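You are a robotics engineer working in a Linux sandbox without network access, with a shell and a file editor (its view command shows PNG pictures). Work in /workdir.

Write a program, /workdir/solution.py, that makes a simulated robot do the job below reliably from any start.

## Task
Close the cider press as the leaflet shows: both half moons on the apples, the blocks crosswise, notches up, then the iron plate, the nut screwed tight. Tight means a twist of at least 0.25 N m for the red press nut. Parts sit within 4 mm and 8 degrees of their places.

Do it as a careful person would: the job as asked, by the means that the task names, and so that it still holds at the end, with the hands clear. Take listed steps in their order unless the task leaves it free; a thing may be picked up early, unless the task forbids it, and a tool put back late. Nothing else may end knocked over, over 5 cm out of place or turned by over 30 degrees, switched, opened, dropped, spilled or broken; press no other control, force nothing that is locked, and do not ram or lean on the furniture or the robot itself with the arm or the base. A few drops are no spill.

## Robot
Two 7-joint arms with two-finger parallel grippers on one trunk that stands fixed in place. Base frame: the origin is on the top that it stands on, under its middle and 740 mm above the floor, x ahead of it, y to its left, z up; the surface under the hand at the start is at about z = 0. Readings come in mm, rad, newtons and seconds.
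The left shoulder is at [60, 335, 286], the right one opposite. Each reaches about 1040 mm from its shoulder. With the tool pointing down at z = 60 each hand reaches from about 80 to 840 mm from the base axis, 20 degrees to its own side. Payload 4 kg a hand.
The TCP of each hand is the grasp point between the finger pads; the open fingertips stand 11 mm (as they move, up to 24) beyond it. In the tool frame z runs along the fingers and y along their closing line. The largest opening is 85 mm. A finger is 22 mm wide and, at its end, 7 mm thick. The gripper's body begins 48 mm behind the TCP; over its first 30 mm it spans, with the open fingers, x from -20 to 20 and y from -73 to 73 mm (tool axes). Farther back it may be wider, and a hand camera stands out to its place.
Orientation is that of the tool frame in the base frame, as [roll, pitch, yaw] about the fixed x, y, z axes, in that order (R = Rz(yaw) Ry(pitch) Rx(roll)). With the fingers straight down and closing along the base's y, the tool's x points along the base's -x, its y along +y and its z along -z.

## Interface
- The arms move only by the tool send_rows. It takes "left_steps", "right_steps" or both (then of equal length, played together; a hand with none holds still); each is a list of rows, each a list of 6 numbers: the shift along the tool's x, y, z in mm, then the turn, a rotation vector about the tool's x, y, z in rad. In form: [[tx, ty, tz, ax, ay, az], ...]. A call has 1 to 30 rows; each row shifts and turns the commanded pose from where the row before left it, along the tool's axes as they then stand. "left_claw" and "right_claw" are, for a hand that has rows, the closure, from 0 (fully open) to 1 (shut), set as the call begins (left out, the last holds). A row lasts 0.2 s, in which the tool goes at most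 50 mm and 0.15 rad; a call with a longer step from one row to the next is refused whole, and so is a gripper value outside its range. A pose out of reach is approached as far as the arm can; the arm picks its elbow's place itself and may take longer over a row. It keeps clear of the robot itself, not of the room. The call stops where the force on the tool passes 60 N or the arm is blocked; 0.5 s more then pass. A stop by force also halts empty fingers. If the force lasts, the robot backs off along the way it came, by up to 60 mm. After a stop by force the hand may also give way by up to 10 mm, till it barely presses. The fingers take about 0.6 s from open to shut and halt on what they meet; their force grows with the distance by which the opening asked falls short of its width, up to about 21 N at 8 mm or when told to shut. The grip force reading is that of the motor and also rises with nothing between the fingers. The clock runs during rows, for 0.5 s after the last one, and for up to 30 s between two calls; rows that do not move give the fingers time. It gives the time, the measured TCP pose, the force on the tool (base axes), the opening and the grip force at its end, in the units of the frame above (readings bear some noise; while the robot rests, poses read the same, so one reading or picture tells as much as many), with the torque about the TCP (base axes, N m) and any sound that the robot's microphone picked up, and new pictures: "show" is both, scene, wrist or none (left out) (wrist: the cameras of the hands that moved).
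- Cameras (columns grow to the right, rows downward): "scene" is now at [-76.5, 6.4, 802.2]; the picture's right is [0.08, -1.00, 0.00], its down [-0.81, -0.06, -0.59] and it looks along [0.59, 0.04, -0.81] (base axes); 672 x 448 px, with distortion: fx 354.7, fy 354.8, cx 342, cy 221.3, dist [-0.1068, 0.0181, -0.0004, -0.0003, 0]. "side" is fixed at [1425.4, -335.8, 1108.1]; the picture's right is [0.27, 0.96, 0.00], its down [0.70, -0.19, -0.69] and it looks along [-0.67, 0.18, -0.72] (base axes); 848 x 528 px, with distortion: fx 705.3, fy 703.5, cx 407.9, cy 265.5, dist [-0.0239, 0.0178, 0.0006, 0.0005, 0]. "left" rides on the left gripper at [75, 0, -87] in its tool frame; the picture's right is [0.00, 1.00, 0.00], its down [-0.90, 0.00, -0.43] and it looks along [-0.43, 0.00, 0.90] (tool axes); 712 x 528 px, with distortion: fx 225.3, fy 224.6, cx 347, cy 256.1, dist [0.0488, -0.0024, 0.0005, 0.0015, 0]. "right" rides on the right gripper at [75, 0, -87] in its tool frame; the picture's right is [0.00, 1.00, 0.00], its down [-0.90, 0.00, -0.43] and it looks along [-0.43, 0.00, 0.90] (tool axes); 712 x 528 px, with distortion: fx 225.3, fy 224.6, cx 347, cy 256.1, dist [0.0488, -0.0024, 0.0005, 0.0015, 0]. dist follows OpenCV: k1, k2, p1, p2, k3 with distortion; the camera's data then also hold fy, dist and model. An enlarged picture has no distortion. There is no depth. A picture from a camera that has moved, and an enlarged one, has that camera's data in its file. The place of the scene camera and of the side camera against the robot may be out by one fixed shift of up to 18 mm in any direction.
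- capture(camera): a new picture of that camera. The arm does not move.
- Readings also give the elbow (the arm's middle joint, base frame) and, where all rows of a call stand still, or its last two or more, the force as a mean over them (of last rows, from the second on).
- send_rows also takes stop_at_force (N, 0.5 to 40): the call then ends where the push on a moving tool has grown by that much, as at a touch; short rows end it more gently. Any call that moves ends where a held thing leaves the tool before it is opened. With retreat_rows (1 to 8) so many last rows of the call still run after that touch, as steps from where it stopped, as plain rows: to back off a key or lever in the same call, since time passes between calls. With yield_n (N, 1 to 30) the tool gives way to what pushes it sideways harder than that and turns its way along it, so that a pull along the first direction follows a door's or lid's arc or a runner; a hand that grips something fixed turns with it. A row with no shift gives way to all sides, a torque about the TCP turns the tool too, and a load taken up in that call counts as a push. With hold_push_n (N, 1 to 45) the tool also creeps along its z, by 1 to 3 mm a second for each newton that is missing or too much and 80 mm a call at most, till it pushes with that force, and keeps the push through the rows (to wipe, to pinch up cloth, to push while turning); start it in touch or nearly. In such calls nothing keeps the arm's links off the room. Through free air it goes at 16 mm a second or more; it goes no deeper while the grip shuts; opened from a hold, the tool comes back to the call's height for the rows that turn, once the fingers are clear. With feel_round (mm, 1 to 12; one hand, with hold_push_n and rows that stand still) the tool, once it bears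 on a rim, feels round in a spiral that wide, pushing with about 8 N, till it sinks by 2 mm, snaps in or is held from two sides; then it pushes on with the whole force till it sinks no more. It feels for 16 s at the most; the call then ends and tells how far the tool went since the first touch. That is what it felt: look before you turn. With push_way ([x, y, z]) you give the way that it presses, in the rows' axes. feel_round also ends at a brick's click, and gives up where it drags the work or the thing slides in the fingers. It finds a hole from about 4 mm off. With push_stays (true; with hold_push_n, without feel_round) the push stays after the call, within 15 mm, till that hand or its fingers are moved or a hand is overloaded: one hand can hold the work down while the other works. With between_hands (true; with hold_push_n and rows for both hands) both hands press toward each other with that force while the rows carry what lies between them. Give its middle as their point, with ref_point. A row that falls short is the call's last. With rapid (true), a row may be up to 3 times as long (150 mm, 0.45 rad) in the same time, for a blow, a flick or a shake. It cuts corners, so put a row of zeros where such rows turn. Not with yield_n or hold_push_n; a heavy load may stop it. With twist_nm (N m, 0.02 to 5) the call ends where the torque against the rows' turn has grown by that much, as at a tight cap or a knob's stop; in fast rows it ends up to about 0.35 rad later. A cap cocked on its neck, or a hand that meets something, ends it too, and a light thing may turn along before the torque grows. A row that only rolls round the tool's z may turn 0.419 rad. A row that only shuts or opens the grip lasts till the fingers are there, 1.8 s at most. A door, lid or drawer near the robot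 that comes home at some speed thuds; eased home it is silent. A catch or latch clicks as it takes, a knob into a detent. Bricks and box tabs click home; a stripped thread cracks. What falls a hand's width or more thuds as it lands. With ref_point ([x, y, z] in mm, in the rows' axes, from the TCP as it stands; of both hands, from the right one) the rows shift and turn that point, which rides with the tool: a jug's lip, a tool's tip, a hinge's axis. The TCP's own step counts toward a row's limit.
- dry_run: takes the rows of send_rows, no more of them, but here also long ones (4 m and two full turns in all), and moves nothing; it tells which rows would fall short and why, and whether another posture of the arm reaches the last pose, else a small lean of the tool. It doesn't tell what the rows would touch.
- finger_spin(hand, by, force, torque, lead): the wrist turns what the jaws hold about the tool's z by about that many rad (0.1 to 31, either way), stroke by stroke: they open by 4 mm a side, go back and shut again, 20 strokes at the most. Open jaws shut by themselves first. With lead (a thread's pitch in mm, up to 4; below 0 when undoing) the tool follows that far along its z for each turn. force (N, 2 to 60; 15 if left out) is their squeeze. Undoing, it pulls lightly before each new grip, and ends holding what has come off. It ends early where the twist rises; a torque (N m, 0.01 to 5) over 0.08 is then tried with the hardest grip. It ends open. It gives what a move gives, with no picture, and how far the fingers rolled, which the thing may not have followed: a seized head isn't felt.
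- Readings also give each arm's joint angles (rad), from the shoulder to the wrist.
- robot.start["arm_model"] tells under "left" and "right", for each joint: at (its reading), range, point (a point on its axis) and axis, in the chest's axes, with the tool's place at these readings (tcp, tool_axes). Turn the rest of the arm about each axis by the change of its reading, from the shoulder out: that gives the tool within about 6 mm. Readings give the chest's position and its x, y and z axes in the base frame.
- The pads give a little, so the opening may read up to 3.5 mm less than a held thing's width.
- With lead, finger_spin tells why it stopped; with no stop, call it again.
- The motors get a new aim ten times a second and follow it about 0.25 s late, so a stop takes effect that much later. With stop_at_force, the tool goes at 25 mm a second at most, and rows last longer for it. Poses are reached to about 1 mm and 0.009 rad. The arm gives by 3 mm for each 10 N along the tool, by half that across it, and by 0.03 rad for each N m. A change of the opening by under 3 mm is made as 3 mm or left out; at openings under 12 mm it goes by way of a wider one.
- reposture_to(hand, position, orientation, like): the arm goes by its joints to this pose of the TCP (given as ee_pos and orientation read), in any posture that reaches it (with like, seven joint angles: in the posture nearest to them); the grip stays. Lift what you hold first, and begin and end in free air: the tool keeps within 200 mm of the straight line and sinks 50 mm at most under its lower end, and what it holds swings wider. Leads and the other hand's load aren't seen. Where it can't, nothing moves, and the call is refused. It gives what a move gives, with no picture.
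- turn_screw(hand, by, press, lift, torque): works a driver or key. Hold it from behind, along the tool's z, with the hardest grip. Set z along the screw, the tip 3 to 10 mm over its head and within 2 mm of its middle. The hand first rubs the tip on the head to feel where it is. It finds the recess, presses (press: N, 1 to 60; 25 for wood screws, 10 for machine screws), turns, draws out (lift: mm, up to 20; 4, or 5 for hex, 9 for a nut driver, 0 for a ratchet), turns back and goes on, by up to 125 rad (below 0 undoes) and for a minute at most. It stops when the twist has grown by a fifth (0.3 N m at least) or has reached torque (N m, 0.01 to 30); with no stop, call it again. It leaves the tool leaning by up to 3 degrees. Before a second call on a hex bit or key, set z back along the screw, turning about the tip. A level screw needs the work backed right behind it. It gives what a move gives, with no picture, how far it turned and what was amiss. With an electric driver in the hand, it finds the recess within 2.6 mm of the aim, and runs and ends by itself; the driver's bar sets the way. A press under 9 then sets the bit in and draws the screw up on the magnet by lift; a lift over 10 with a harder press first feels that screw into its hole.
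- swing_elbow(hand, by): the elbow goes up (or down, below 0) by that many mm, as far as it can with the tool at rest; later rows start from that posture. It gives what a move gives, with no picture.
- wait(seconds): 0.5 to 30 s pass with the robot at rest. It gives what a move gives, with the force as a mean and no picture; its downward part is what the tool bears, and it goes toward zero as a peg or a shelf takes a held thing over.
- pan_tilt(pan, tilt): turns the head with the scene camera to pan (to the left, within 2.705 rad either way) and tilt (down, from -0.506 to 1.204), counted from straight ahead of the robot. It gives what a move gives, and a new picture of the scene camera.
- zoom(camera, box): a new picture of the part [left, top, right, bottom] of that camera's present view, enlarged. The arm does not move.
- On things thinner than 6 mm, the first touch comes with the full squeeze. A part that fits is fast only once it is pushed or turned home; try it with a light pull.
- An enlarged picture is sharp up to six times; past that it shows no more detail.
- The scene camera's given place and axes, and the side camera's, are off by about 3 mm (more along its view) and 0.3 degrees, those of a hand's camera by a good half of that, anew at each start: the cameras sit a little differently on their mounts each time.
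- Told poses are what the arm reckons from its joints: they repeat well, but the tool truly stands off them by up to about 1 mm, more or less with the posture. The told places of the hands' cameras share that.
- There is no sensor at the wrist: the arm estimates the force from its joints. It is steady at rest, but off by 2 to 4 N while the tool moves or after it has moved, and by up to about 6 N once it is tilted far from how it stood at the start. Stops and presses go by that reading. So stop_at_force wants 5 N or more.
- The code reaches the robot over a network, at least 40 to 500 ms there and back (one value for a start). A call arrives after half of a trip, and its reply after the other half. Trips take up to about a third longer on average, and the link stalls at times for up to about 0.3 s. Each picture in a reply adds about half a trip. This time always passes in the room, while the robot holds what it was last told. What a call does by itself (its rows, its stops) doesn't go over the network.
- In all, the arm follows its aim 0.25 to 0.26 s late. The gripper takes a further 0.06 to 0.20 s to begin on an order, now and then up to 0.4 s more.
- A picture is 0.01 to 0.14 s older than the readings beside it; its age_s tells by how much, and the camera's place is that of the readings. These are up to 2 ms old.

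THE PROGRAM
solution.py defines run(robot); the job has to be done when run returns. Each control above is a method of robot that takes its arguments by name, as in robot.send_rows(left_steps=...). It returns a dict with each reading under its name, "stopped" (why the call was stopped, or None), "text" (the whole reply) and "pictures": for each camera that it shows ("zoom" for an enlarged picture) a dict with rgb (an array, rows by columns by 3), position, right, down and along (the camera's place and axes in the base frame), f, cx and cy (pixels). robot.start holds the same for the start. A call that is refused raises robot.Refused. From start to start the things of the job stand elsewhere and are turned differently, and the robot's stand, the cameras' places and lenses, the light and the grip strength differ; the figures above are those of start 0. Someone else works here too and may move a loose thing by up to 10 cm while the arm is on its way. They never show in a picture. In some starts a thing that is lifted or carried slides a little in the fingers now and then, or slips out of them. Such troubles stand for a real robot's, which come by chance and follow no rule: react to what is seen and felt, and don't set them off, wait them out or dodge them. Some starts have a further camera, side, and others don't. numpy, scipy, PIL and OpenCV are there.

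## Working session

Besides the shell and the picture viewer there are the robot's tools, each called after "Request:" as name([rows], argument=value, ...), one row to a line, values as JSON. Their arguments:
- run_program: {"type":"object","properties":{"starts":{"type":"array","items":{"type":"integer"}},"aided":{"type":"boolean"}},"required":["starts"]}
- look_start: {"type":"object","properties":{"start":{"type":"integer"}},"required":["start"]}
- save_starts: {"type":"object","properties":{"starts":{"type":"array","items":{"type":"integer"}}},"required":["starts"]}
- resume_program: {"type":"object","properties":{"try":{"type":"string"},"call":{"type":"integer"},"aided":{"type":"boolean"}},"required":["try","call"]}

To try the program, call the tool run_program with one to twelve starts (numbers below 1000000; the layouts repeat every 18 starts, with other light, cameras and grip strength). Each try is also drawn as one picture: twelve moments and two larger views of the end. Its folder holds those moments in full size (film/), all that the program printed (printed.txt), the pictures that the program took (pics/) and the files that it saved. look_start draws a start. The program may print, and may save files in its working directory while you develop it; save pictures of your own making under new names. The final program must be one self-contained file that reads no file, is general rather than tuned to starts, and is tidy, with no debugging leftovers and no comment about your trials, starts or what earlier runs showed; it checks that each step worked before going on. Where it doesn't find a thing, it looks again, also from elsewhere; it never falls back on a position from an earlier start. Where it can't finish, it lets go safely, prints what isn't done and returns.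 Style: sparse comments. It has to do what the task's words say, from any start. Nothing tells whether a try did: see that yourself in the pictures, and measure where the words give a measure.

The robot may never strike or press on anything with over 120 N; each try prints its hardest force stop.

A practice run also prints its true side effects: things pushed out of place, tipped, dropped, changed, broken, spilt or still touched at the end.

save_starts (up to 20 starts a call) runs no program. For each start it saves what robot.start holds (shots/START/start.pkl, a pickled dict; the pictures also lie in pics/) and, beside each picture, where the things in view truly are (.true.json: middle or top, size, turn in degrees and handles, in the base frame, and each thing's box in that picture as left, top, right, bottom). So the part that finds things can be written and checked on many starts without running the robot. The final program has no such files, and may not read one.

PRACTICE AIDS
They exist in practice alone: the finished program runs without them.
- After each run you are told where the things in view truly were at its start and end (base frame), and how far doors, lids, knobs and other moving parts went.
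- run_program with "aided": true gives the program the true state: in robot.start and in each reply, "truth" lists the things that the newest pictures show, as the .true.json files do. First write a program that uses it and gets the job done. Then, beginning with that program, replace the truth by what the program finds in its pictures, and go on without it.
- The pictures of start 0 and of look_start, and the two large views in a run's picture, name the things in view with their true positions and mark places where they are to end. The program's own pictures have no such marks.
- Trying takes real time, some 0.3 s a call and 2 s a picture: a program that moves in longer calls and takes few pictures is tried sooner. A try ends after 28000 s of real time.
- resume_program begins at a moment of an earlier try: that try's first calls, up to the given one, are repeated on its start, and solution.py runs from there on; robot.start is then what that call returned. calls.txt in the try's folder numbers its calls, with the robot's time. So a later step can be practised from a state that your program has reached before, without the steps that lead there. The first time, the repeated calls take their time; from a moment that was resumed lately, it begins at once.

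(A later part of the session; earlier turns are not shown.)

```bash
cd /workdir; cat > solution.py <<'E'
import numpy as np
def run(robot):
    print([k for k in dir(robot) if not k.startswith('__')])
    print(robot.start.get('truth'))
    robot.zoom(camera='side', box=[50,150,280,430])
    robot.zoom(camera='side', box=[60,260,190,430])
    robot.zoom(camera='side', box=[140,170,280,330])
    robot.zoom(camera='side', box=[320,180,460,320])
    robot.zoom(camera='side', box=[420,190,560,340])
    robot.zoom(camera='side', box=[290,310,460,450])
    robot.zoom(camera='right', box=[0,100,260,380])
    robot.zoom(camera='right', box=[120,140,250,260])
    robot.zoom(camera='right', box=[0,120,170,260])
    robot.zoom(camera='right', box=[0,230,170,380])
    robot.zoom(camera='right', box=[120,220,240,340])
    robot.zoom(camera='left', box=[310,140,430,230])
    robot.zoom(camera='left', box=[410,40,520,150])
    robot.zoom(camera='left', box=[240,60,350,160])
    robot.zoom(camera='left', box=[40,100,280,280])
E
```

```text
(no output)
```

Request:
run_program(starts=[0], aided=true)

```text
start 0: the program ran to its end; ended at 2 s after 15 calls; force stops 0; side effects: none; picture: runs/002_start0/film.png
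truly, at the start (base frame, mm): cider press middle [436.0, -103.0, 135.0], turned 135.0 degrees; half moon plate middle [560.0, 34.0, 28.0], turned -35.0 degrees; half moon plate middle [434.0, 156.0, 28.0], turned -94.0 degrees; oak block middle [676.0, -82.0, 24.0], turned 135.0 degrees; oak block middle [637.0, -121.0, 24.0], turned 135.0 degrees; oak block middle [573.0, -205.0, 24.0], turned 3.0 degrees; oak block middle [771.0, -177.0, 24.0], turned 135.0 degrees; oak block middle [609.0, -288.0, 24.0], turned -126.0 degrees; oak block middle [728.0, -256.0, 24.0], turned 36.0 degrees; iron pressure plate middle [323.0, 49.0, 25.0], turned 29.0 degrees; red press nut middle [309.0, 284.0, 18.0], turned -165.0 degrees; press board middle [461.0, -78.0, 6.0], turned 135.0 degrees
truly, at the end (base frame, mm): cider press middle [436.0, -103.0, 135.0], turned 135.0 degrees; half moon plate middle [560.0, 34.0, 28.0], turned -35.0 degrees; half moon plate middle [434.0, 156.0, 28.0], turned -94.0 degrees; oak block middle [676.0, -82.0, 24.0], turned 135.0 degrees; oak block middle [637.0, -121.0, 24.0], turned 135.0 degrees; oak block middle [573.0, -205.0, 24.0], turned 3.0 degrees; oak block middle [771.0, -177.0, 24.0], turned 135.0 degrees; oak block middle [609.0, -288.0, 24.0], turned -126.0 degrees; oak block middle [728.0, -256.0, 24.0], turned 36.0 degrees; iron pressure plate middle [323.0, 49.0, 25.0], turned 29.0 degrees; red press nut middle [309.0, 284.0, 18.0], turned -165.0 degrees; press board middle [461.0, -78.0, 6.0], turned 135.0 degrees
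['Refused', '_answer', '_n', 'start']
[{'name': 'cider press', 'centre': [436.0, -103.0, 135.0], 'size': [208.0, 243.0, 245.0], 'yaw': 135.0, 'tilt': 0, 'foot_top_z': [12.0, 257.0]}, {'name': 'half moon plate', 'centre': [560.0, 34.0, 28.0], 'size': [136.0, 64.0, 31.0], 'yaw': -35.0, 'tilt': 0, 'foot_top_z': [12.0, 43.0]}, {'name': 'half moon plate', 'centre': [434.0, 156.0, 28.0], 'size': [136.0, 64.0, 31.0], 'yaw': -94.0, 'tilt': 0, 'foot_top_z': [12.0, 43.0]}, {'name': 'oak block', 'centre': [676.0, -82.0, 24.0], 'size': [104.0, 24.0, 24.0], 'yaw': 135.0, 'tilt': 0, 'foot_top_z': [12.0, 36.0]}, {'name': 'oak block', 'centre': [637.0, -121.0, 24.0], 'size': [104.0, 24.0, 24.0], 'yaw': 135.0, 'tilt': 0, 'foot_top_z': [12.0, 36.0]}, {'name': 'oak block', 'centre': [573.0, -205.0, 24.0], 'size': [104.0, 24.0, 24.0], 'yaw': 3.0, 'tilt': 0, 'foot_top_z': [12.0, 36.0]}, {'name': 'oak block', 'centre': [771.0, -177.0, 24.0], 'size': [104.0, 24.0, 24.0], 'yaw': 135.0, 'tilt': 0, 'foot_top_z': [12.0, 36.0]}, {'name': 'oak block', 'centre': [609.0, -288.0, 24.0], 'size': [104.0, 24.0, 24.0], 'yaw': -126.0, 'tilt': 0, 'foot_top_z': [12.0, 36.0]}, {'name': 'oak block', 'centre': [728.0, -256.0, 24.0], 'size': [104.0, 24.0, 24.0], 'yaw': 36.0, 'tilt': 0, 'foot_top_z': [12.0, 36.0]}, {'name': 'iron pressure plate', 'centre': [323.0, 49.0, 25.0], 'size': [90.0, 90.0, 26.0], 'yaw': 29.0, 'tilt': 0, 'foot_top_z': [12.0, 38.0]}, {'name': 'red press nut', 'centre': [309.0, 284.0, 18.0], 'size': [114.0, 36.0, 24.0], 'yaw': -165.0, 'tilt': 21, 'foot_top_z': [-10.0, 45.0]}, {'name': 'press board', 'centre': [461.0, -78.0, 6.0], 'size': [690.0, 340.0, 12.0], 'yaw': 135.0, 'tilt': 0, 'foot_top_z': [0.0, 12.0]}]
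```

```bash
cd /workdir; ls -R runs/002_start0; cat runs/002_start0/calls.txt; cat runs/002_start0/pics/001*.json; python3 -c "
from PIL import Image; import glob
for f in sorted(glob.glob('runs/002_start0/pics/*.png')): print(f, Image.open(f).size)"
```

```text
runs/002_start0:
calls.txt
film
film.png
pics
printed.txt
solution.py

runs/002_start0/film:
00_0s.png
01_0s.png
02_0s.png
03_0s.png
04_0s.png
05_0s.png
06_2s.png
07_2s.png
08_2s.png
09_2s.png
10_2s.png
11_2s.png

runs/002_start0/pics:
000_left.json
000_left.png
000_right.json
000_right.png
000_scene.json
000_scene.png
000_side.json
000_side.png
001_zoom.json
001_zoom.png
002_zoom.json
002_zoom.png
003_zoom.json
003_zoom.png
004_zoom.json
004_zoom.png
005_zoom.json
005_zoom.png
006_zoom.json
006_zoom.png
007_zoom.json
007_zoom.png
008_zoom.json
008_zoom.png
009_zoom.json
009_zoom.png
010_zoom.json
010_zoom.png
011_zoom.json
011_zoom.png
012_zoom.json
012_zoom.png
013_zoom.json
013_zoom.png
014_zoom.json
014_zoom.png
015_zoom.json
015_zoom.png
1 0.1 s zoom
2 0.3 s zoom
3 0.4 s zoom
4 0.5 s zoom
5 0.7 s zoom
6 0.8 s zoom
7 1.0 s zoom
8 1.1 s zoom
9 1.2 s zoom
10 1.4 s zoom
11 1.6 s zoom
12 1.7 s zoom
13 1.8 s zoom
14 2.0 s zoom
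15 2.1 s zoom
{"position": [1425.4, -335.8, 1108.1], "right": [0.265, 0.9643, 0.0], "down": [0.6982, -0.1919, -0.6897], "along": [-0.6651, 0.1828, -0.7241], "f": 1315.7, "cx": 832.4, "cy": 217.5, "age_s": 0.05}runs/002_start0/pics/000_left.png (712, 528)
runs/002_start0/pics/000_right.png (712, 528)
runs/002_start0/pics/000_scene.png (672, 448)
runs/002_start0/pics/000_side.png (848, 528)
runs/002_start0/pics/001_zoom.png (848, 527)
runs/002_start0/pics/002_zoom.png (848, 527)
runs/002_start0/pics/003_zoom.png (848, 527)
runs/002_start0/pics/004_zoom.png (848, 527)
runs/002_start0/pics/005_zoom.png (848, 527)
runs/002_start0/pics/006_zoom.png (848, 527)
runs/002_start0/pics/007_zoom.png (712, 526)
runs/002_start0/pics/008_zoom.png (712, 526)
runs/002_start0/pics/009_zoom.png (712, 526)
runs/002_start0/pics/010_zoom.png (712, 526)
runs/002_start0/pics/011_zoom.png (712, 526)
runs/002_start0/pics/012_zoom.png (712, 526)
runs/002_start0/pics/013_zoom.png (712, 526)
runs/002_start0/pics/014_zoom.png (712, 526)
runs/002_start0/pics/015_zoom.png (712, 526)
```

View /workdir/runs/002_start0/film.png

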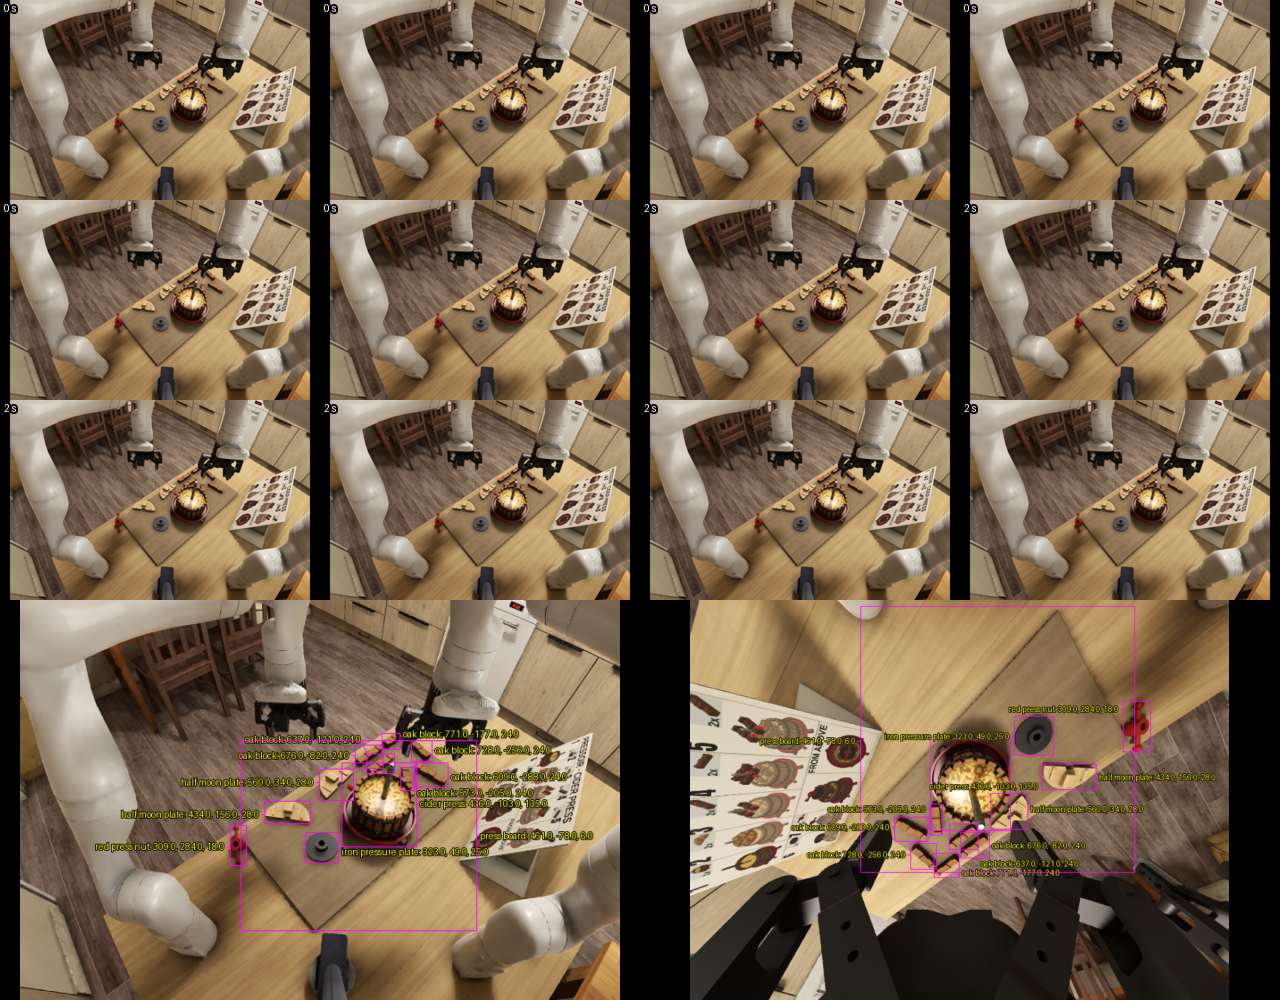

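View /workdir/runs/002_start0/pics/001_zoom.png

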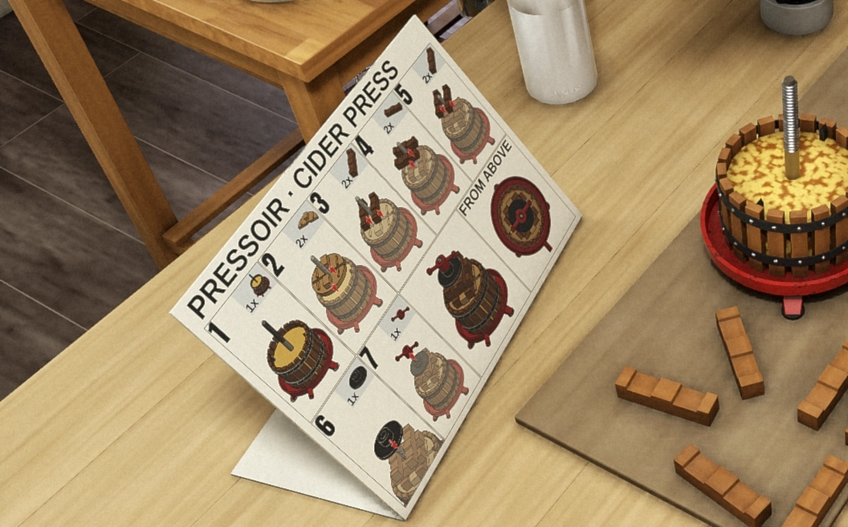

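View /workdir/runs/002_start0/pics/008_zoom.png

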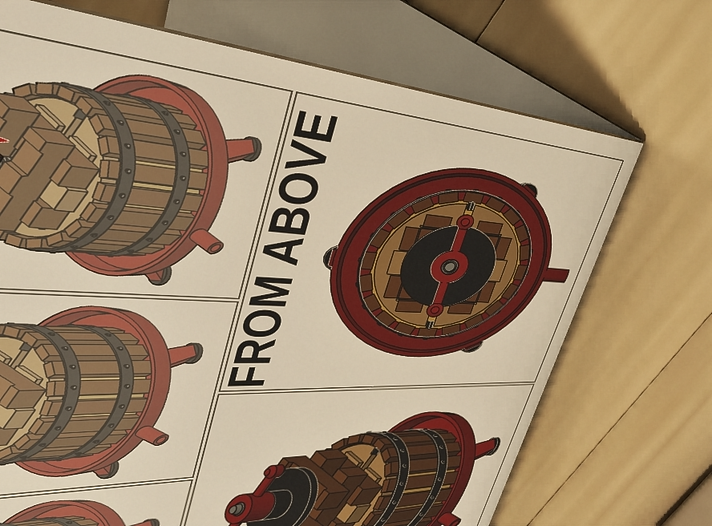

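View /workdir/runs/002_start0/pics/004_zoom.png

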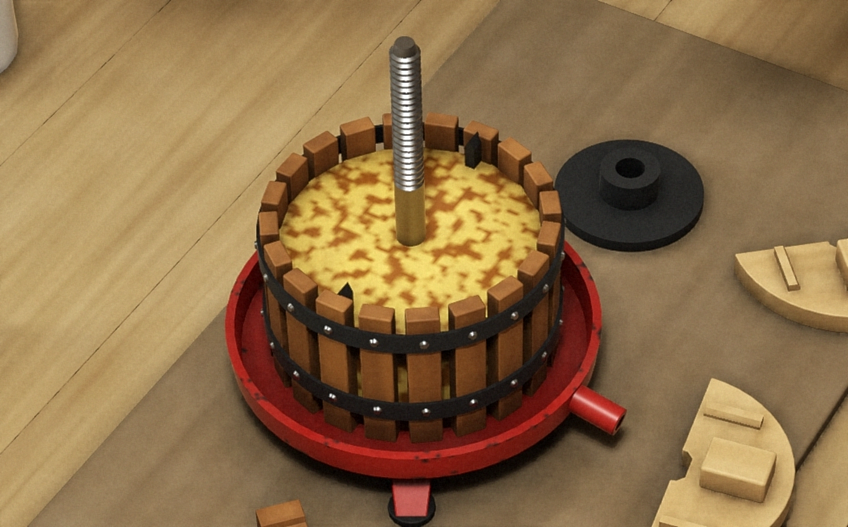

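View /workdir/runs/002_start0/pics/005_zoom.png

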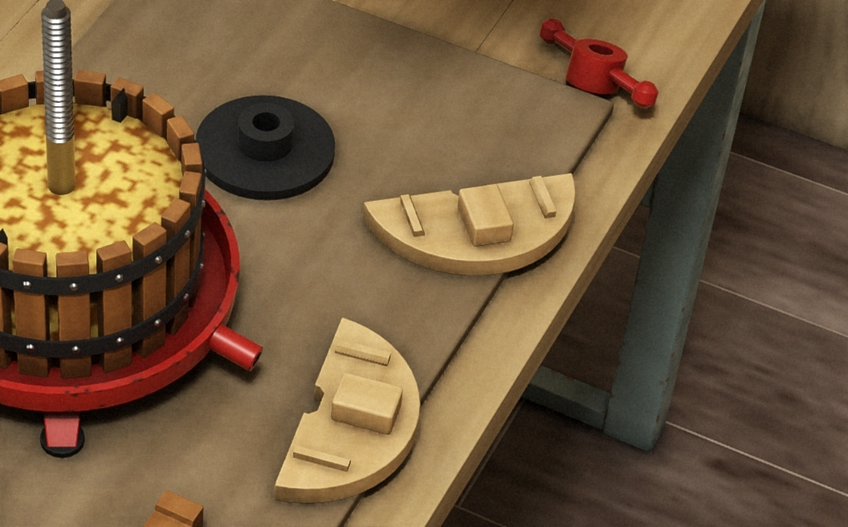

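View /workdir/runs/002_start0/pics/006_zoom.png

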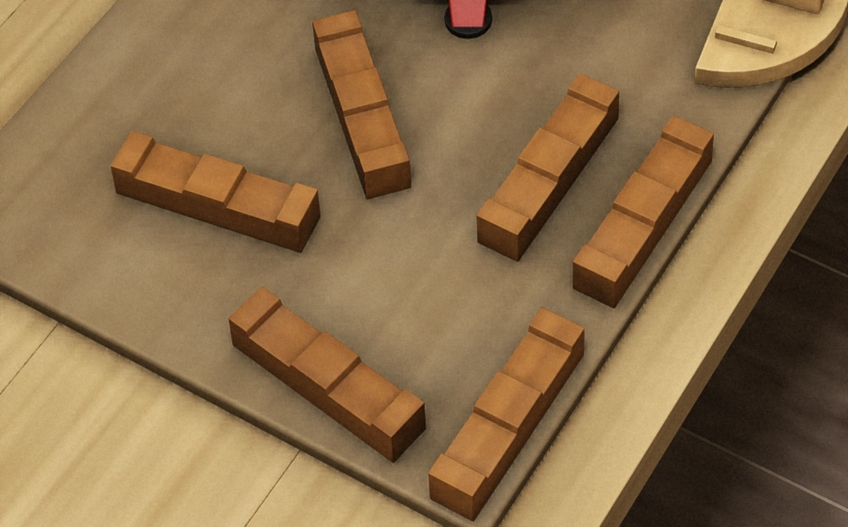

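```bash
cd /workdir; mkdir -p tmp; cat > mont.py <<'E'
import sys, cv2, numpy as np
def mont(files, out, cols, w=None):
    ims=[cv2.imread(f) if isinstance(f,str) else f for f in files]
    w=w or ims[0].shape[1]
    ims=[cv2.resize(i,(w,int(i.shape[0]*w/i.shape[1])),interpolation=cv2.INTER_AREA) for i in ims]
    h=max(i.shape[0] for i in ims)
    rows=(len(ims)+cols-1)//cols
    M=np.zeros((rows*h,cols*w,3),np.uint8)
    for k,i in enumerate(ims):
        M[k//cols*h:k//cols*h+i.shape[0],k%cols*w:k%cols*w+w]=i
    cv2.imwrite(out,M)
if __name__=='__main__':
    mont(sys.argv[4:],sys.argv[1],int(sys.argv[2]),int(sys.argv[3]))
E
python3 mont.py tmp/a.png 3 560 $(for i in 1 2 3 4 5 6 7 8 9; do echo shots/$i/pics/000_scene.png; done)
python3 mont.py tmp/b.png 3 560 $(for i in 10 11 12 13 14 15 16 17 0; do echo shots/$i/pics/000_scene.png; done)
```

```text
(no output)
```

View /workdir/tmp/a.png

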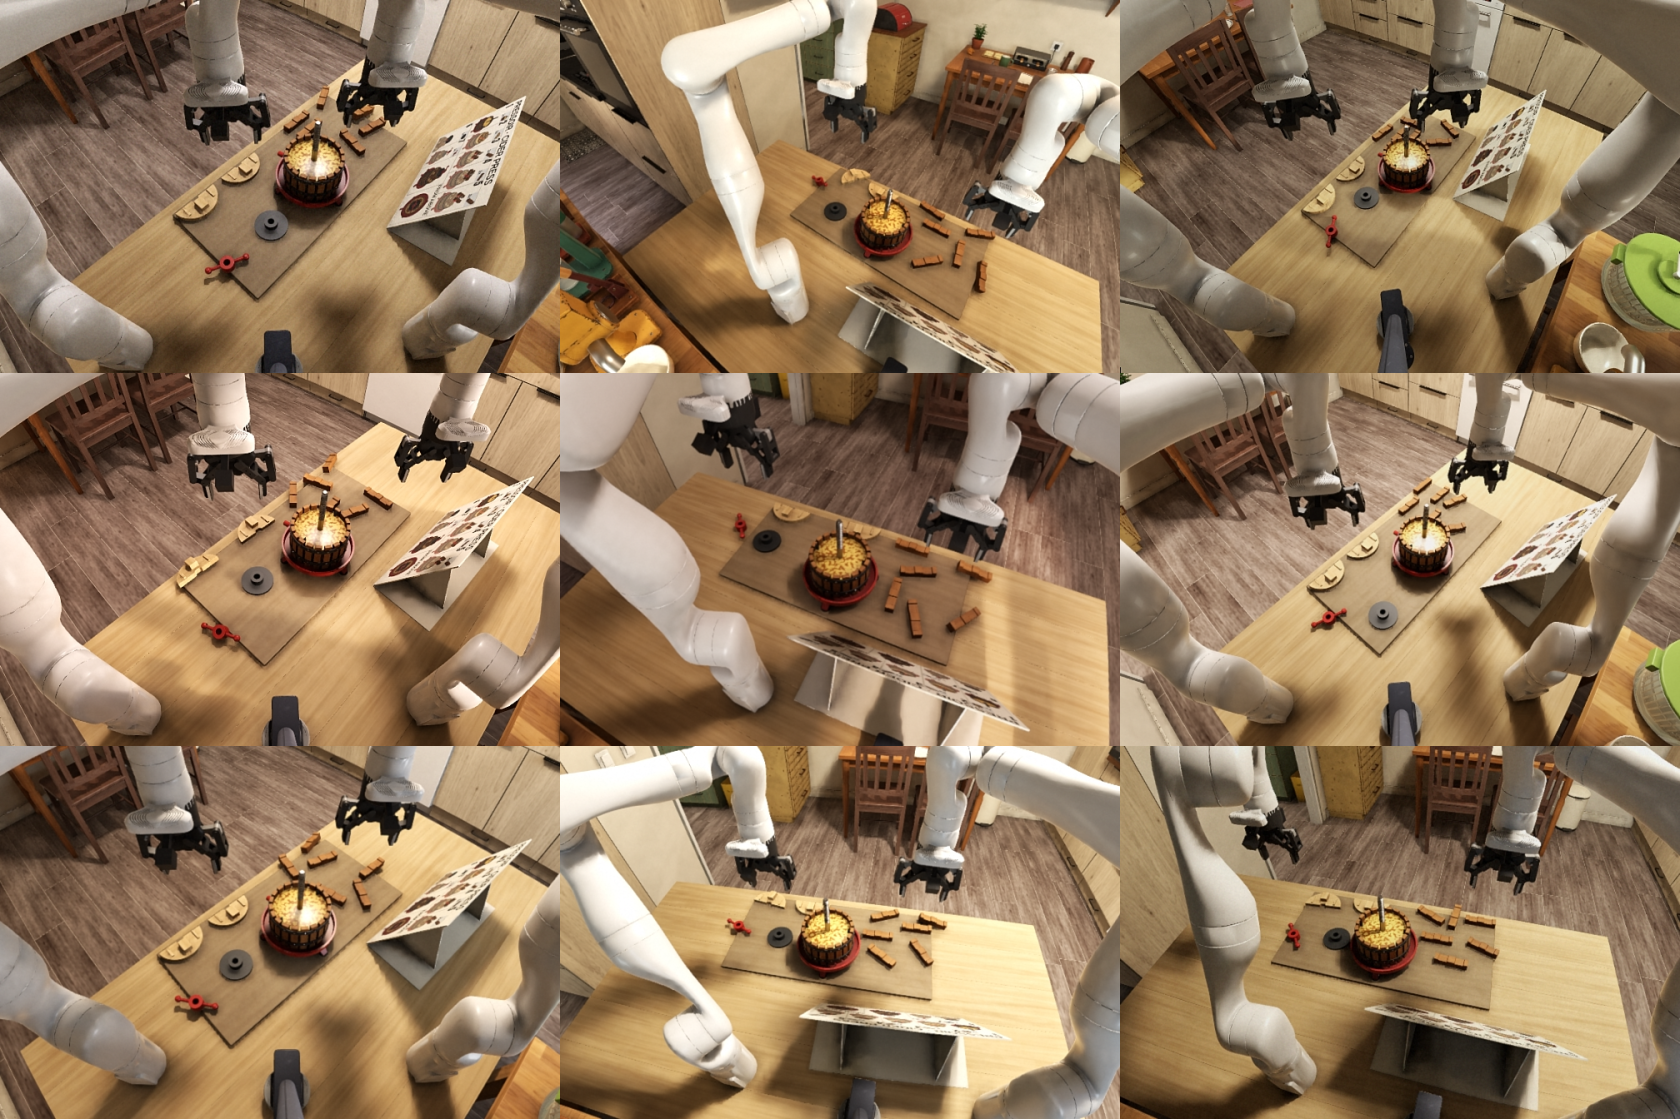

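View /workdir/tmp/b.png

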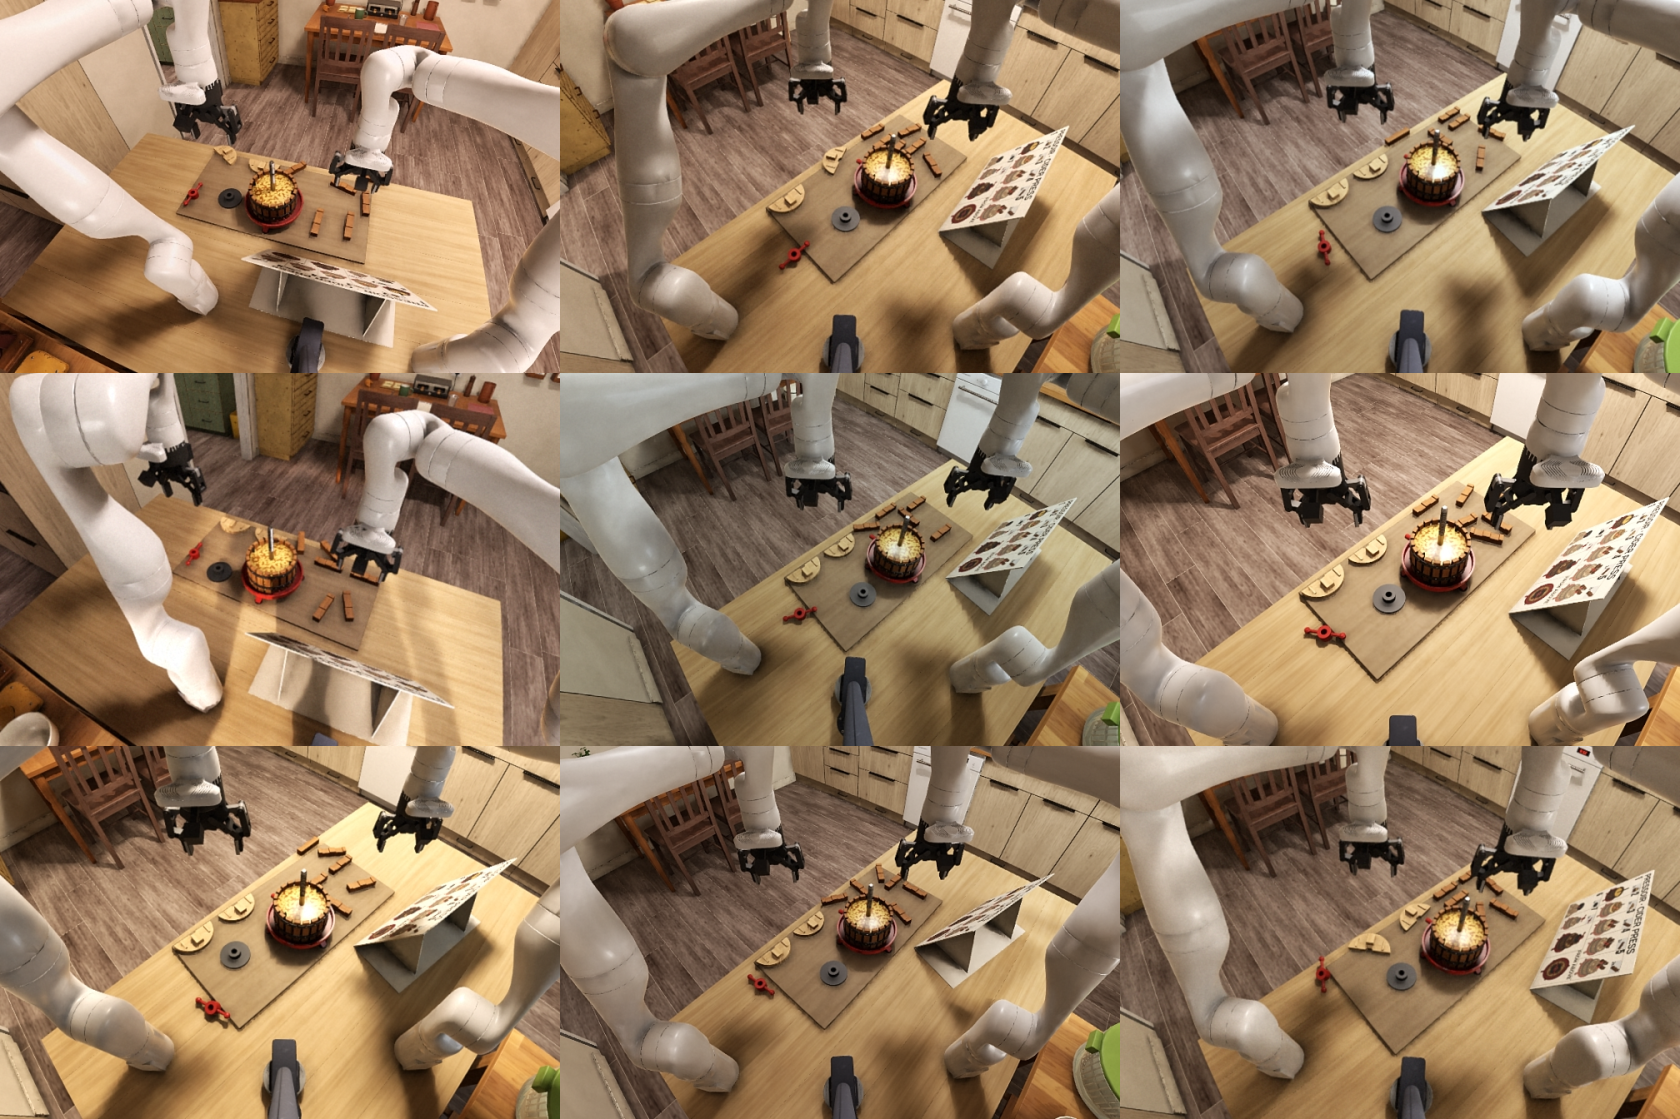

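```bash
cd /workdir; cat > explib.py <<'E'
import numpy as np, pickle
from scipy.spatial.transform import Rotation as Rot
def unit(v): v=np.asarray(v,float); return v/np.linalg.norm(v)
def T(R=None,p=(0,0,0)):
    M=np.eye(4); M[:3,3]=p
    if R is not None: M[:3,:3]=R
    return M
def toolR(head,tilt=0):
    # head: heading of tool x (deg); tilt: top of hand leans toward tool x
    return Rot.from_euler('z',head,degrees=True).as_matrix()@Rot.from_euler('y',tilt,degrees=True).as_matrix()@np.diag([1.,-1,-1])
class X:
    def __init__(s,robot): s.r=robot; s.last=dict(robot.start); s.n=0
    def call(s,name,**k):
        o=getattr(s.r,name)(**k); s.last.update(o); return o
    def pose(s,h): return T(Rot.from_euler('xyz',s.last[h+'_orientation']).as_matrix(),s.last[h+'_ee_pos'])
    def rows(s,A,B,v=40,w=0.13):
        rv=Rot.from_matrix(A[:3,:3].T@B[:3,:3]).as_rotvec(); d=B[:3,3]-A[:3,3]
        n=max(1,int(np.ceil(max(np.linalg.norm(d)/v,np.linalg.norm(rv)/w))))
        out=[];R=A[:3,:3]
        for i in range(n):
            out.append([*map(float,R.T@d/n),*map(float,rv/n)]); R=R@Rot.from_rotvec(rv/n).as_matrix()
        return out
    def go(s,h,B,v=40,**k):
        rows=s.rows(s.pose(h),B,v)
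        for i in range(0,len(rows),30):
            o=s.call('send_rows',**{h+'_steps':rows[i:i+30]},**k)
        P=s.pose(h)
        print(h,'go err',np.round(P[:3,3]-B[:3,3],1),np.round(Rot.from_matrix(B[:3,:3].T@P[:3,:3]).as_rotvec(),3),o['stopped'],'t',o['time_s'],'F',o[h+'_contact_force'],'q',o[h+'_joint angles'])
        return o
    def shot(s,cam,tag):
        o=s.call('capture',camera=cam); p=o['pictures'][cam]; s.save(p,tag); return p
    def save(s,p,tag): pickle.dump(p,open(f'{tag}.pkl','wb'))
    def zoom(s,cam,pic,pt,r,tag):
        import cv2
        R=np.array([pic['right'],pic['down'],pic['along']]); c=R@(np.array(pt,float)-pic['position'])
        K=np.array([[pic['f'],0,pic['cx']],[0,pic.get('fy',pic['f']),pic['cy']],[0,0,1]])
        uv=cv2.projectPoints(c[None],np.zeros(3),np.zeros(3),K,np.array(pic.get('dist',[0]*5),float))[0].ravel()
        h=r*pic['f']/c[2]
        o=s.call('zoom',camera=cam,box=[int(uv[0]-h),int(uv[1]-h),int(uv[0]+h),int(uv[1]+h)]); p=o['pictures']['zoom']; s.save(p,tag); return p
def camview(target,head,elev,dist):
    # tool pose whose camera looks at target from heading `head`, elevation elev
    R=toolR(head,90-elev-25.5)
    along=R@np.array([-0.43,0,0.903])
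    return T(R,np.array(target)-along*dist-R@np.array([75,0,-87.]))
E
cat explib.py > solution.py; cat >> solution.py <<'E'
def run(robot):
    x=X(robot); s=robot.start
    side=s['pictures']['side']
    x.zoom('side',side,[199,-59,133],210,'leaf')
    for k,(dy,z,dx) in enumerate([(-130,190,-30),(0,190,-30),(130,190,-30),(-120,70,50),(110,70,50)]):
        x.zoom('side',side,[199+dx,-59+dy,z],75,f'leaf{k}')
    print(robot.dry_run(left_steps=[[0,0,-100,0,0,0],[-900,0,0,0,0,0]]))
    # gripper seen from the side
    x.go('right',T(toolR(-100),[600,-200,330]))
    x.zoom('side',side,[600,-200,420],150,'grip_a')
    x.go('right',T(toolR(-190),[600,-200,330]))
    x.zoom('side',side,[600,-200,420],150,'grip_b')
    x.go('right',T(toolR(-190),[600,-200,330]),right_claw=0.6)
    print(x.last['text'])
    x.zoom('side',side,[600,-200,420],150,'grip_c')
    x.go('right',T(toolR(-190),[600,-200,330]),right_claw=0.0)
    for k,(hd,el) in enumerate([(180,88),(180,50),(250,45)]):
        x.go('right',camview([615,-119,24],hd,el,230)); p=x.shot('right',f'blk{k}w'); x.zoom('right',p,[615,-119,24],60,f'blk{k}')
    x.go('right',T(toolR(180),[450,-200,350]))
    for k,(hd,el) in enumerate([(180,88),(180,50),(100,50)]):
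        x.go('left',camview([484,170,170],hd,el,290)); p=x.shot('left',f'pr{k}w'); x.zoom('left',p,[484,170,170],110,f'pr{k}')
    for k,(hd,el) in enumerate([(180,88),(160,55),(100,45)]):
        x.go('left',camview([675,439,28],hd,el,260)); p=x.shot('left',f'moon{k}w'); x.zoom('left',p,[675,439,28],75,f'moon{k}')
    for k,(hd,el) in enumerate([(180,88),(160,45)]):
        x.go('left',camview([513,512,24],hd,el,230)); p=x.shot('left',f'nut{k}w'); x.zoom('left',p,[513,512,24],62,f'nut{k}')
    x.go('left',T(toolR(160),[500,450,250]))
    for k,(hd,el) in enumerate([(90,80),(100,45)]):
        x.go('left',camview([498,352,25],hd,el,300)); p=x.shot('left',f'pl{k}w'); x.zoom('left',p,[498,352,25],55,f'pl{k}')
E
```

```text
(no output)
```

Request:
run_program(starts=[8])

```text
start 8: the program ran to its end; ended at 74 s after 55 calls; force stops 0; side effects: none; picture: runs/003_start8/film.png
truly, at the start (base frame, mm): cider press middle [484.0, 170.0, 135.0], turned 90.0 degrees; half moon plate middle [644.0, 275.0, 28.0], turned 90.0 degrees; half moon plate middle [675.0, 439.0, 28.0], turned -99.0 degrees; oak block middle [656.0, -2.0, 24.0], turned -64.0 degrees; oak block middle [475.0, -6.0, 24.0], turned 56.0 degrees; oak block middle [560.0, 15.0, 24.0], turned 90.0 degrees; oak block middle [659.0, -178.0, 24.0], turned 85.0 degrees; oak block middle [615.0, -119.0, 24.0], turned 90.0 degrees; oak block middle [512.0, -136.0, 24.0], turned 36.0 degrees; iron pressure plate middle [498.0, 352.0, 25.0], turned 125.0 degrees; red press nut middle [513.0, 512.0, 24.0], turned 69.0 degrees; press board middle [520.0, 170.0, 6.0], turned 90.0 degrees; leaflet middle [199.0, -59.0, 133.0], turned 93.0 degrees
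truly, at the end (base frame, mm): cider press middle [484.0, 170.0, 135.0], turned 90.0 degrees; half moon plate middle [644.0, 275.0, 28.0], turned 90.0 degrees; half moon plate middle [675.0, 439.0, 28.0], turned -99.0 degrees; oak block middle [656.0, -2.0, 24.0], turned -64.0 degrees; oak block middle [475.0, -6.0, 24.0], turned 56.0 degrees; oak block middle [560.0, 15.0, 24.0], turned 90.0 degrees; oak block middle [659.0, -178.0, 24.0], turned 85.0 degrees; oak block middle [615.0, -119.0, 24.0], turned 90.0 degrees; oak block middle [512.0, -136.0, 24.0], turned 36.0 degrees; iron pressure plate middle [498.0, 352.0, 25.0], turned 125.0 degrees; red press nut middle [513.0, 512.0, 24.0], turned 69.0 degrees; press board middle [520.0, 170.0, 6.0], turned 90.0 degrees; leaflet middle [199.0, -59.0, 133.0], turned 93.0 degrees
orce: 0.1
right_joint angles: [-0.199, 0.911, -1.4, 0.904, 0.942, 1.847, 2.227]
right_elbow: [380.0, -405.8, 547.9]
right joints allow a turn about the tool's z of: [5.76, -0.873]
chest position: [0.0, -0.2, 285.6]
chest axes: [[1.0, 0.0, 0.0], [0.0, 1.0, 0.0], [0.0, 0.0, 1.0]]
head pan, tilt: [0.176, 0.885]
right go err [ 0.4 -0.1 -0.2] [-0.002  0.    -0.004] None t 16.7 F [0.1, -0.2, 1.5] q [-0.199, 0.913, -1.401, 0.904, 0.942, 1.847, 2.232]
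right go err [ -5.9 -11.8  25.5] [-0.004 -0.063  0.031] None t 19.8 F [1.8, 0.1, 0.6] q [0.215, 1.286, -0.908, 0.211, 0.724, 2.04, 2.683]
right go err [ 0.5 -0.6  0. ] [-0.002 -0.004 -0.002] None t 23.7 F [-0.1, -0.3, 1.7] q [-0.087, 0.791, -0.923, 1.663, 0.984, 0.948, 1.934]
right go err [-3.4  6.7  0.7] [0.033 0.009 0.135] None t 28.6 F [1.0, 0.7, -0.8] q [-0.422, 1.613, -2.046, 1.606, 1.616, 1.717, 3.061]
right go err [-1.   1.1  0.4] [ 0.005 -0.005 -0.002] None t 33.1 F [0.2, 0.1, 0.6] q [-0.464, 0.799, -1.749, 1.422, 0.819, 1.805, 2.019]
left go err [-3.1  6.1 -2.7] [-0.001 -0.024  0.001] None t 35.7 F [2.4, 3.0, -0.5] q [3.061, -0.796, 2.248, 0.82, 0.382, 2.049, 2.541]
left go err [0.2 0.1 0. ] [ 0.002  0.    -0.007] None t 39.3 F [1.1, 1.0, 0.9] q [2.438, 0.099, 2.04, 1.864, 0.009, 1.089, 2.726]
left go err [-61.9 -74.9   0.1] [-2.820e-01  1.000e-03 -1.114e+00] None t 42.8 F [0.2, 1.6, 0.8] q [2.93, 0.035, 2.599, 1.855, -0.003, 1.066, 3.058]
left go err [-47.1 -41.5  23.9] [-0.005 -0.113  0.043] None t 48.3 F [1.9, 1.3, 0.1] q [2.831, -1.215, 1.918, 0.452, 1.073, 2.042, 3.054]
left go err [-0.7  0.5  0. ] [ 0.002  0.004 -0.   ] None t 51.9 F [2.2, 0.5, 0.0] q [2.208, -1.121, 1.66, 1.438, 1.133, 1.388, 3.011]
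left go err [-37.5 -54.1  11.6] [-0.229  0.14  -0.899] None t 55.1 F [2.1, -0.4, 0.6] q [2.251, -1.443, 1.192, 1.403, 1.504, 1.78, 3.06]
left go err [-0.2 -0.7  1.8] [-0.003  0.004 -0.   ] None t 58.7 F [4.6, -0.5, -1.8] q [2.389, -1.258, 1.754, 1.037, 1.101, 1.977, 2.862]
left go err [-0.2  0.3 -1.2] [-0.005 -0.006  0.005] None t 62.6 F [2.1, -0.1, 0.4] q [1.623, -1.344, 1.353, 2.044, 1.347, 1.321, 2.923]
left go err [ 1.4  2.8 -1.1] [ 0.007  0.003 -0.003] None t 66.7 F [0.6, -1.2, 0.5] q [2.098, -1.019, 1.422, 1.56, 1.007, 1.705, 2.89]
left go err [ 1.6 55.9 19.9] [ 0.102 -0.142 -0.734] None t 69.4 F [0.3, 2.7, -0.2] q [2.328, -1.246, 1.169, 1.604, 1.243, 2.049, 3.06]
left go err [ 19.  -51.   54.7] [-0.103  0.438 -0.553] None t 72.3 F [1.7, 1.7, 0.6] q [2.318, -1.251, 1.162, 1.614, 1.239, 2.044, 3.065]
```

```bash
cd /workdir; d=$(ls -d runs/* | tail -1); ls $d; cat $d/printed.txt | cut -c1-1500
```

```text
blk0.pkl
blk0w.pkl
blk1.pkl
blk1w.pkl
blk2.pkl
blk2w.pkl
calls.txt
film
film.png
grip_a.pkl
grip_b.pkl
grip_c.pkl
leaf.pkl
leaf0.pkl
leaf1.pkl
leaf2.pkl
leaf3.pkl
leaf4.pkl
moon0.pkl
moon0w.pkl
moon1.pkl
moon1w.pkl
moon2.pkl
moon2w.pkl
nut0.pkl
nut0w.pkl
nut1.pkl
nut1w.pkl
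pics
pl0.pkl
pl0w.pkl
pl1.pkl
pl1w.pkl
pr0.pkl
pr0w.pkl
pr1.pkl
pr1w.pkl
pr2.pkl
pr2w.pkl
printed.txt
solution.py
{'stopped': None, 'text': 'left hand would fall short: row 2 (row 2: joint 1, 6, 7 at its end (1 is at the shoulder); short by 702.0 mm and 0.0 rad; no clear posture reaches the last pose from here)', 'left hand would fall short': 'row 2 (row 2: joint 1, 6, 7 at its end (1 is at the shoulder); short by 702.0 mm and 0.0 rad; no clear posture reaches the last pose from here)', 'pictures': {}}
right go err [-44.5  37.1   0.9] [0.002 0.    0.426] None t 8.3 F [0.2, -1.4, 1.6] q [-0.166, 1.077, -1.871, 1.061, 1.244, 2.047, 3.06]
right go err [-0.4  0.4  0.8] [-0.002  0.002 -0.004] None t 11.8 F [-0.6, -1.0, 1.7] q [-0.199, 0.911, -1.403, 0.902, 0.942, 1.85, 2.234]
right go err [ 0.3 -0.1 -0.1] [-0.002 -0.     0.003] None t 14.2 F [-0.4, -0.4, 1.4] q [-0.199, 0.911, -1.4, 0.904, 0.942, 1.847, 2.227]
time_s: 14.2
left_ee_pos: [448.0, 308.1, 314.0]
left_orientation: [-3.142, 0.001, -3.14]
left_contact_force: [0.1, 0.0, -0.1]
left_wrist_torque: [0.0, 0.02, 0.01]
left_finger_gap: 85.2
left_grip_force: 0.1
left_joint angles: [2.213, -0.653, 1.501, 1.641, 0.653, 1.557, 2.4]
left_elbow: [218.8, 523.9, 624.1]
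right_ee_pos: [600.3, -200.1, 329.9]
right_orientation: [3.14, 0.0, 2.964]
right_contact_force: [-0.4, -0.4, 1.4]
right_wrist_torque: [0.18, -0.08, 0.03]
right_finger_gap: 33.6
right_grip_force: 0.1
right_joint angles: [-0.199, 0.911, -1.4, 0.904, 0.942, 1.847, 2.227]
right_elbow: [380.0, -405.8, 547.9]
right joints allow a turn about the tool's z of: [5.76, -0.873]
chest position: [0.0, -0.2, 285.6]
chest axes: [[1.0, 0.0, 0.0], [0.0, 1.0, 0.0], [0.0, 0.0, 1.0]]
head pan, tilt: [0.176, 0.885]
right go err [ 0.4 -0.1 -0.2] [-0.002  0.    -0.004] None t 16.7 F [0.1, -0.2, 1.5] q [-0.199, 0.913, -1.401, 0.904, 0.942, 1.847, 2.232]
right go err [ -5.9 -11.8  25.5] [-0.004 -0.063  0.031] None t 19.8 F [1.8, 0.1, 0.6] q [0.215, 1.286, -0.908, 0.211, 0.724, 2.04, 2.683]
right go err [ 0.5 -0.6  0. ] [-0.002 -0.004 -0.002] None t 23.7 F [-0.1, -0.3, 1.7] q [-0.087, 0.791, -0.923, 1.663, 0.984, 0.948, 1.934]
right go err [-3.4  6.7  0.7] [0.033 0.009 0.135] None t 28.6 F [1.0, 0.7, -0.8] q [-0.422, 1.613, -2.046, 1.606, 1.616, 1.717, 3.061]
right go err [-1.   1.1  0.4] [ 0.005 -0.005 -0.002] None t 33.1 F [0.2, 0.1, 0.6] q [-0.464, 0.799, -1.749, 1.422, 0.819, 1.805, 2.019]
left go err [-3.1  6.1 -2.7] [-0.001 -0.024  0.001] None t 35.7 F [2.4, 3.0, -0.5] q [3.061, -0.796, 2.248, 0.82, 0.382, 2.049, 2.541]
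left go err [0.2 0.1 0. ] [ 0.002  0.    -0.007] None t 39.3 F [1.1, 1.0, 0.9] q [2.438, 0.099, 2.04, 1.864, 0.009, 1.089, 2.726]
left go err [-61.9 -74.9   0.1] [-2.820e-01  1.000e-03 -1.114e+00] None t 42.8 F [0.2, 1.6, 0.8] q [2.93, 0.035, 2.599, 1.855, -0.003, 1.066, 3.058]
left go err [-47.1 -41.5  23.9] [-0.005 -0.113  0.043] None t 48.3 F [1.9, 1.3, 0.1] q [2.831, -1.215, 1.918, 0.452, 1.073, 2.042, 3.054]
left go err [-0.7  0.5  0. ] [ 0.002  0.004 -0.   ] None t 51.9 F [2.2, 0.5, 0.0] q [2.208, -1.121, 1.66, 1.438, 1.133, 1.388, 3.011]
left go err [-37.5 -54.1  11.6] [-0.229  0.14  -0.899] None t 55.1 F [2.1, -0.4, 0.6] q [2.251, -1.443, 1.192, 1.403, 1.504, 1.78, 3.06]
left go err [-0.2 -0.7  1.8] [-0.003  0.004 -0.   ] None t 58.7 F [4.6, -0.5, -1.8] q [2.389, -1.258, 1.754, 1.037, 1.101, 1.977, 2.862]
left go err [-0.2  0.3 -1.2] [-0.005 -0.006  0.005] None t 62.6 F [2.1, -0.1, 0.4] q [1.623, -1.344, 1.353, 2.044, 1.347, 1.321, 2.923]
left go err [ 1.4  2.8 -1.1] [ 0.007  0.003 -0.003] None t 66.7 F [0.6, -1.2, 0.5] q [2.098, -1.019, 1.422, 1.56, 1.007, 1.705, 2.89]
left go err [ 1.6 55.9 19.9] [ 0.102 -0.142 -0.734] None t 69.4 F [0.3, 2.7, -0.2] q [2.328, -1.246, 1.169, 1.604, 1.243, 2.049, 3.06]
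left go err [ 19.  -51.   54.7] [-0.103  0.438 -0.553] None t 72.3 F [1.7, 1.7, 0.6] q [2.318, -1.251, 1.162, 1.614, 1.239, 2.044, 3.065]
```

```bash
cd /workdir; cat > pk.py <<'E'
import sys,pickle,cv2
from mont import mont
def load(d,t): return pickle.load(open(f'{d}/{t}.pkl','rb'))
if __name__=='__main__':
    d=sys.argv[1]; mont([load(d,t)['rgb'][...,::-1].copy() for t in sys.argv[5:]],sys.argv[2],int(sys.argv[3]),int(sys.argv[4]))
E
python3 pk.py runs/003_start8 tmp/a.png 2 848 leaf0 leaf1 leaf2 leaf3 leaf4 leaf
python3 pk.py runs/003_start8 tmp/b.png 2 712 pr0 pr1 moon0 moon1 blk0 blk1
python3 pk.py runs/003_start8 tmp/c.png 2 712 grip_a grip_b grip_c nut0 nut1 pl1
```

```text
(no output)
```

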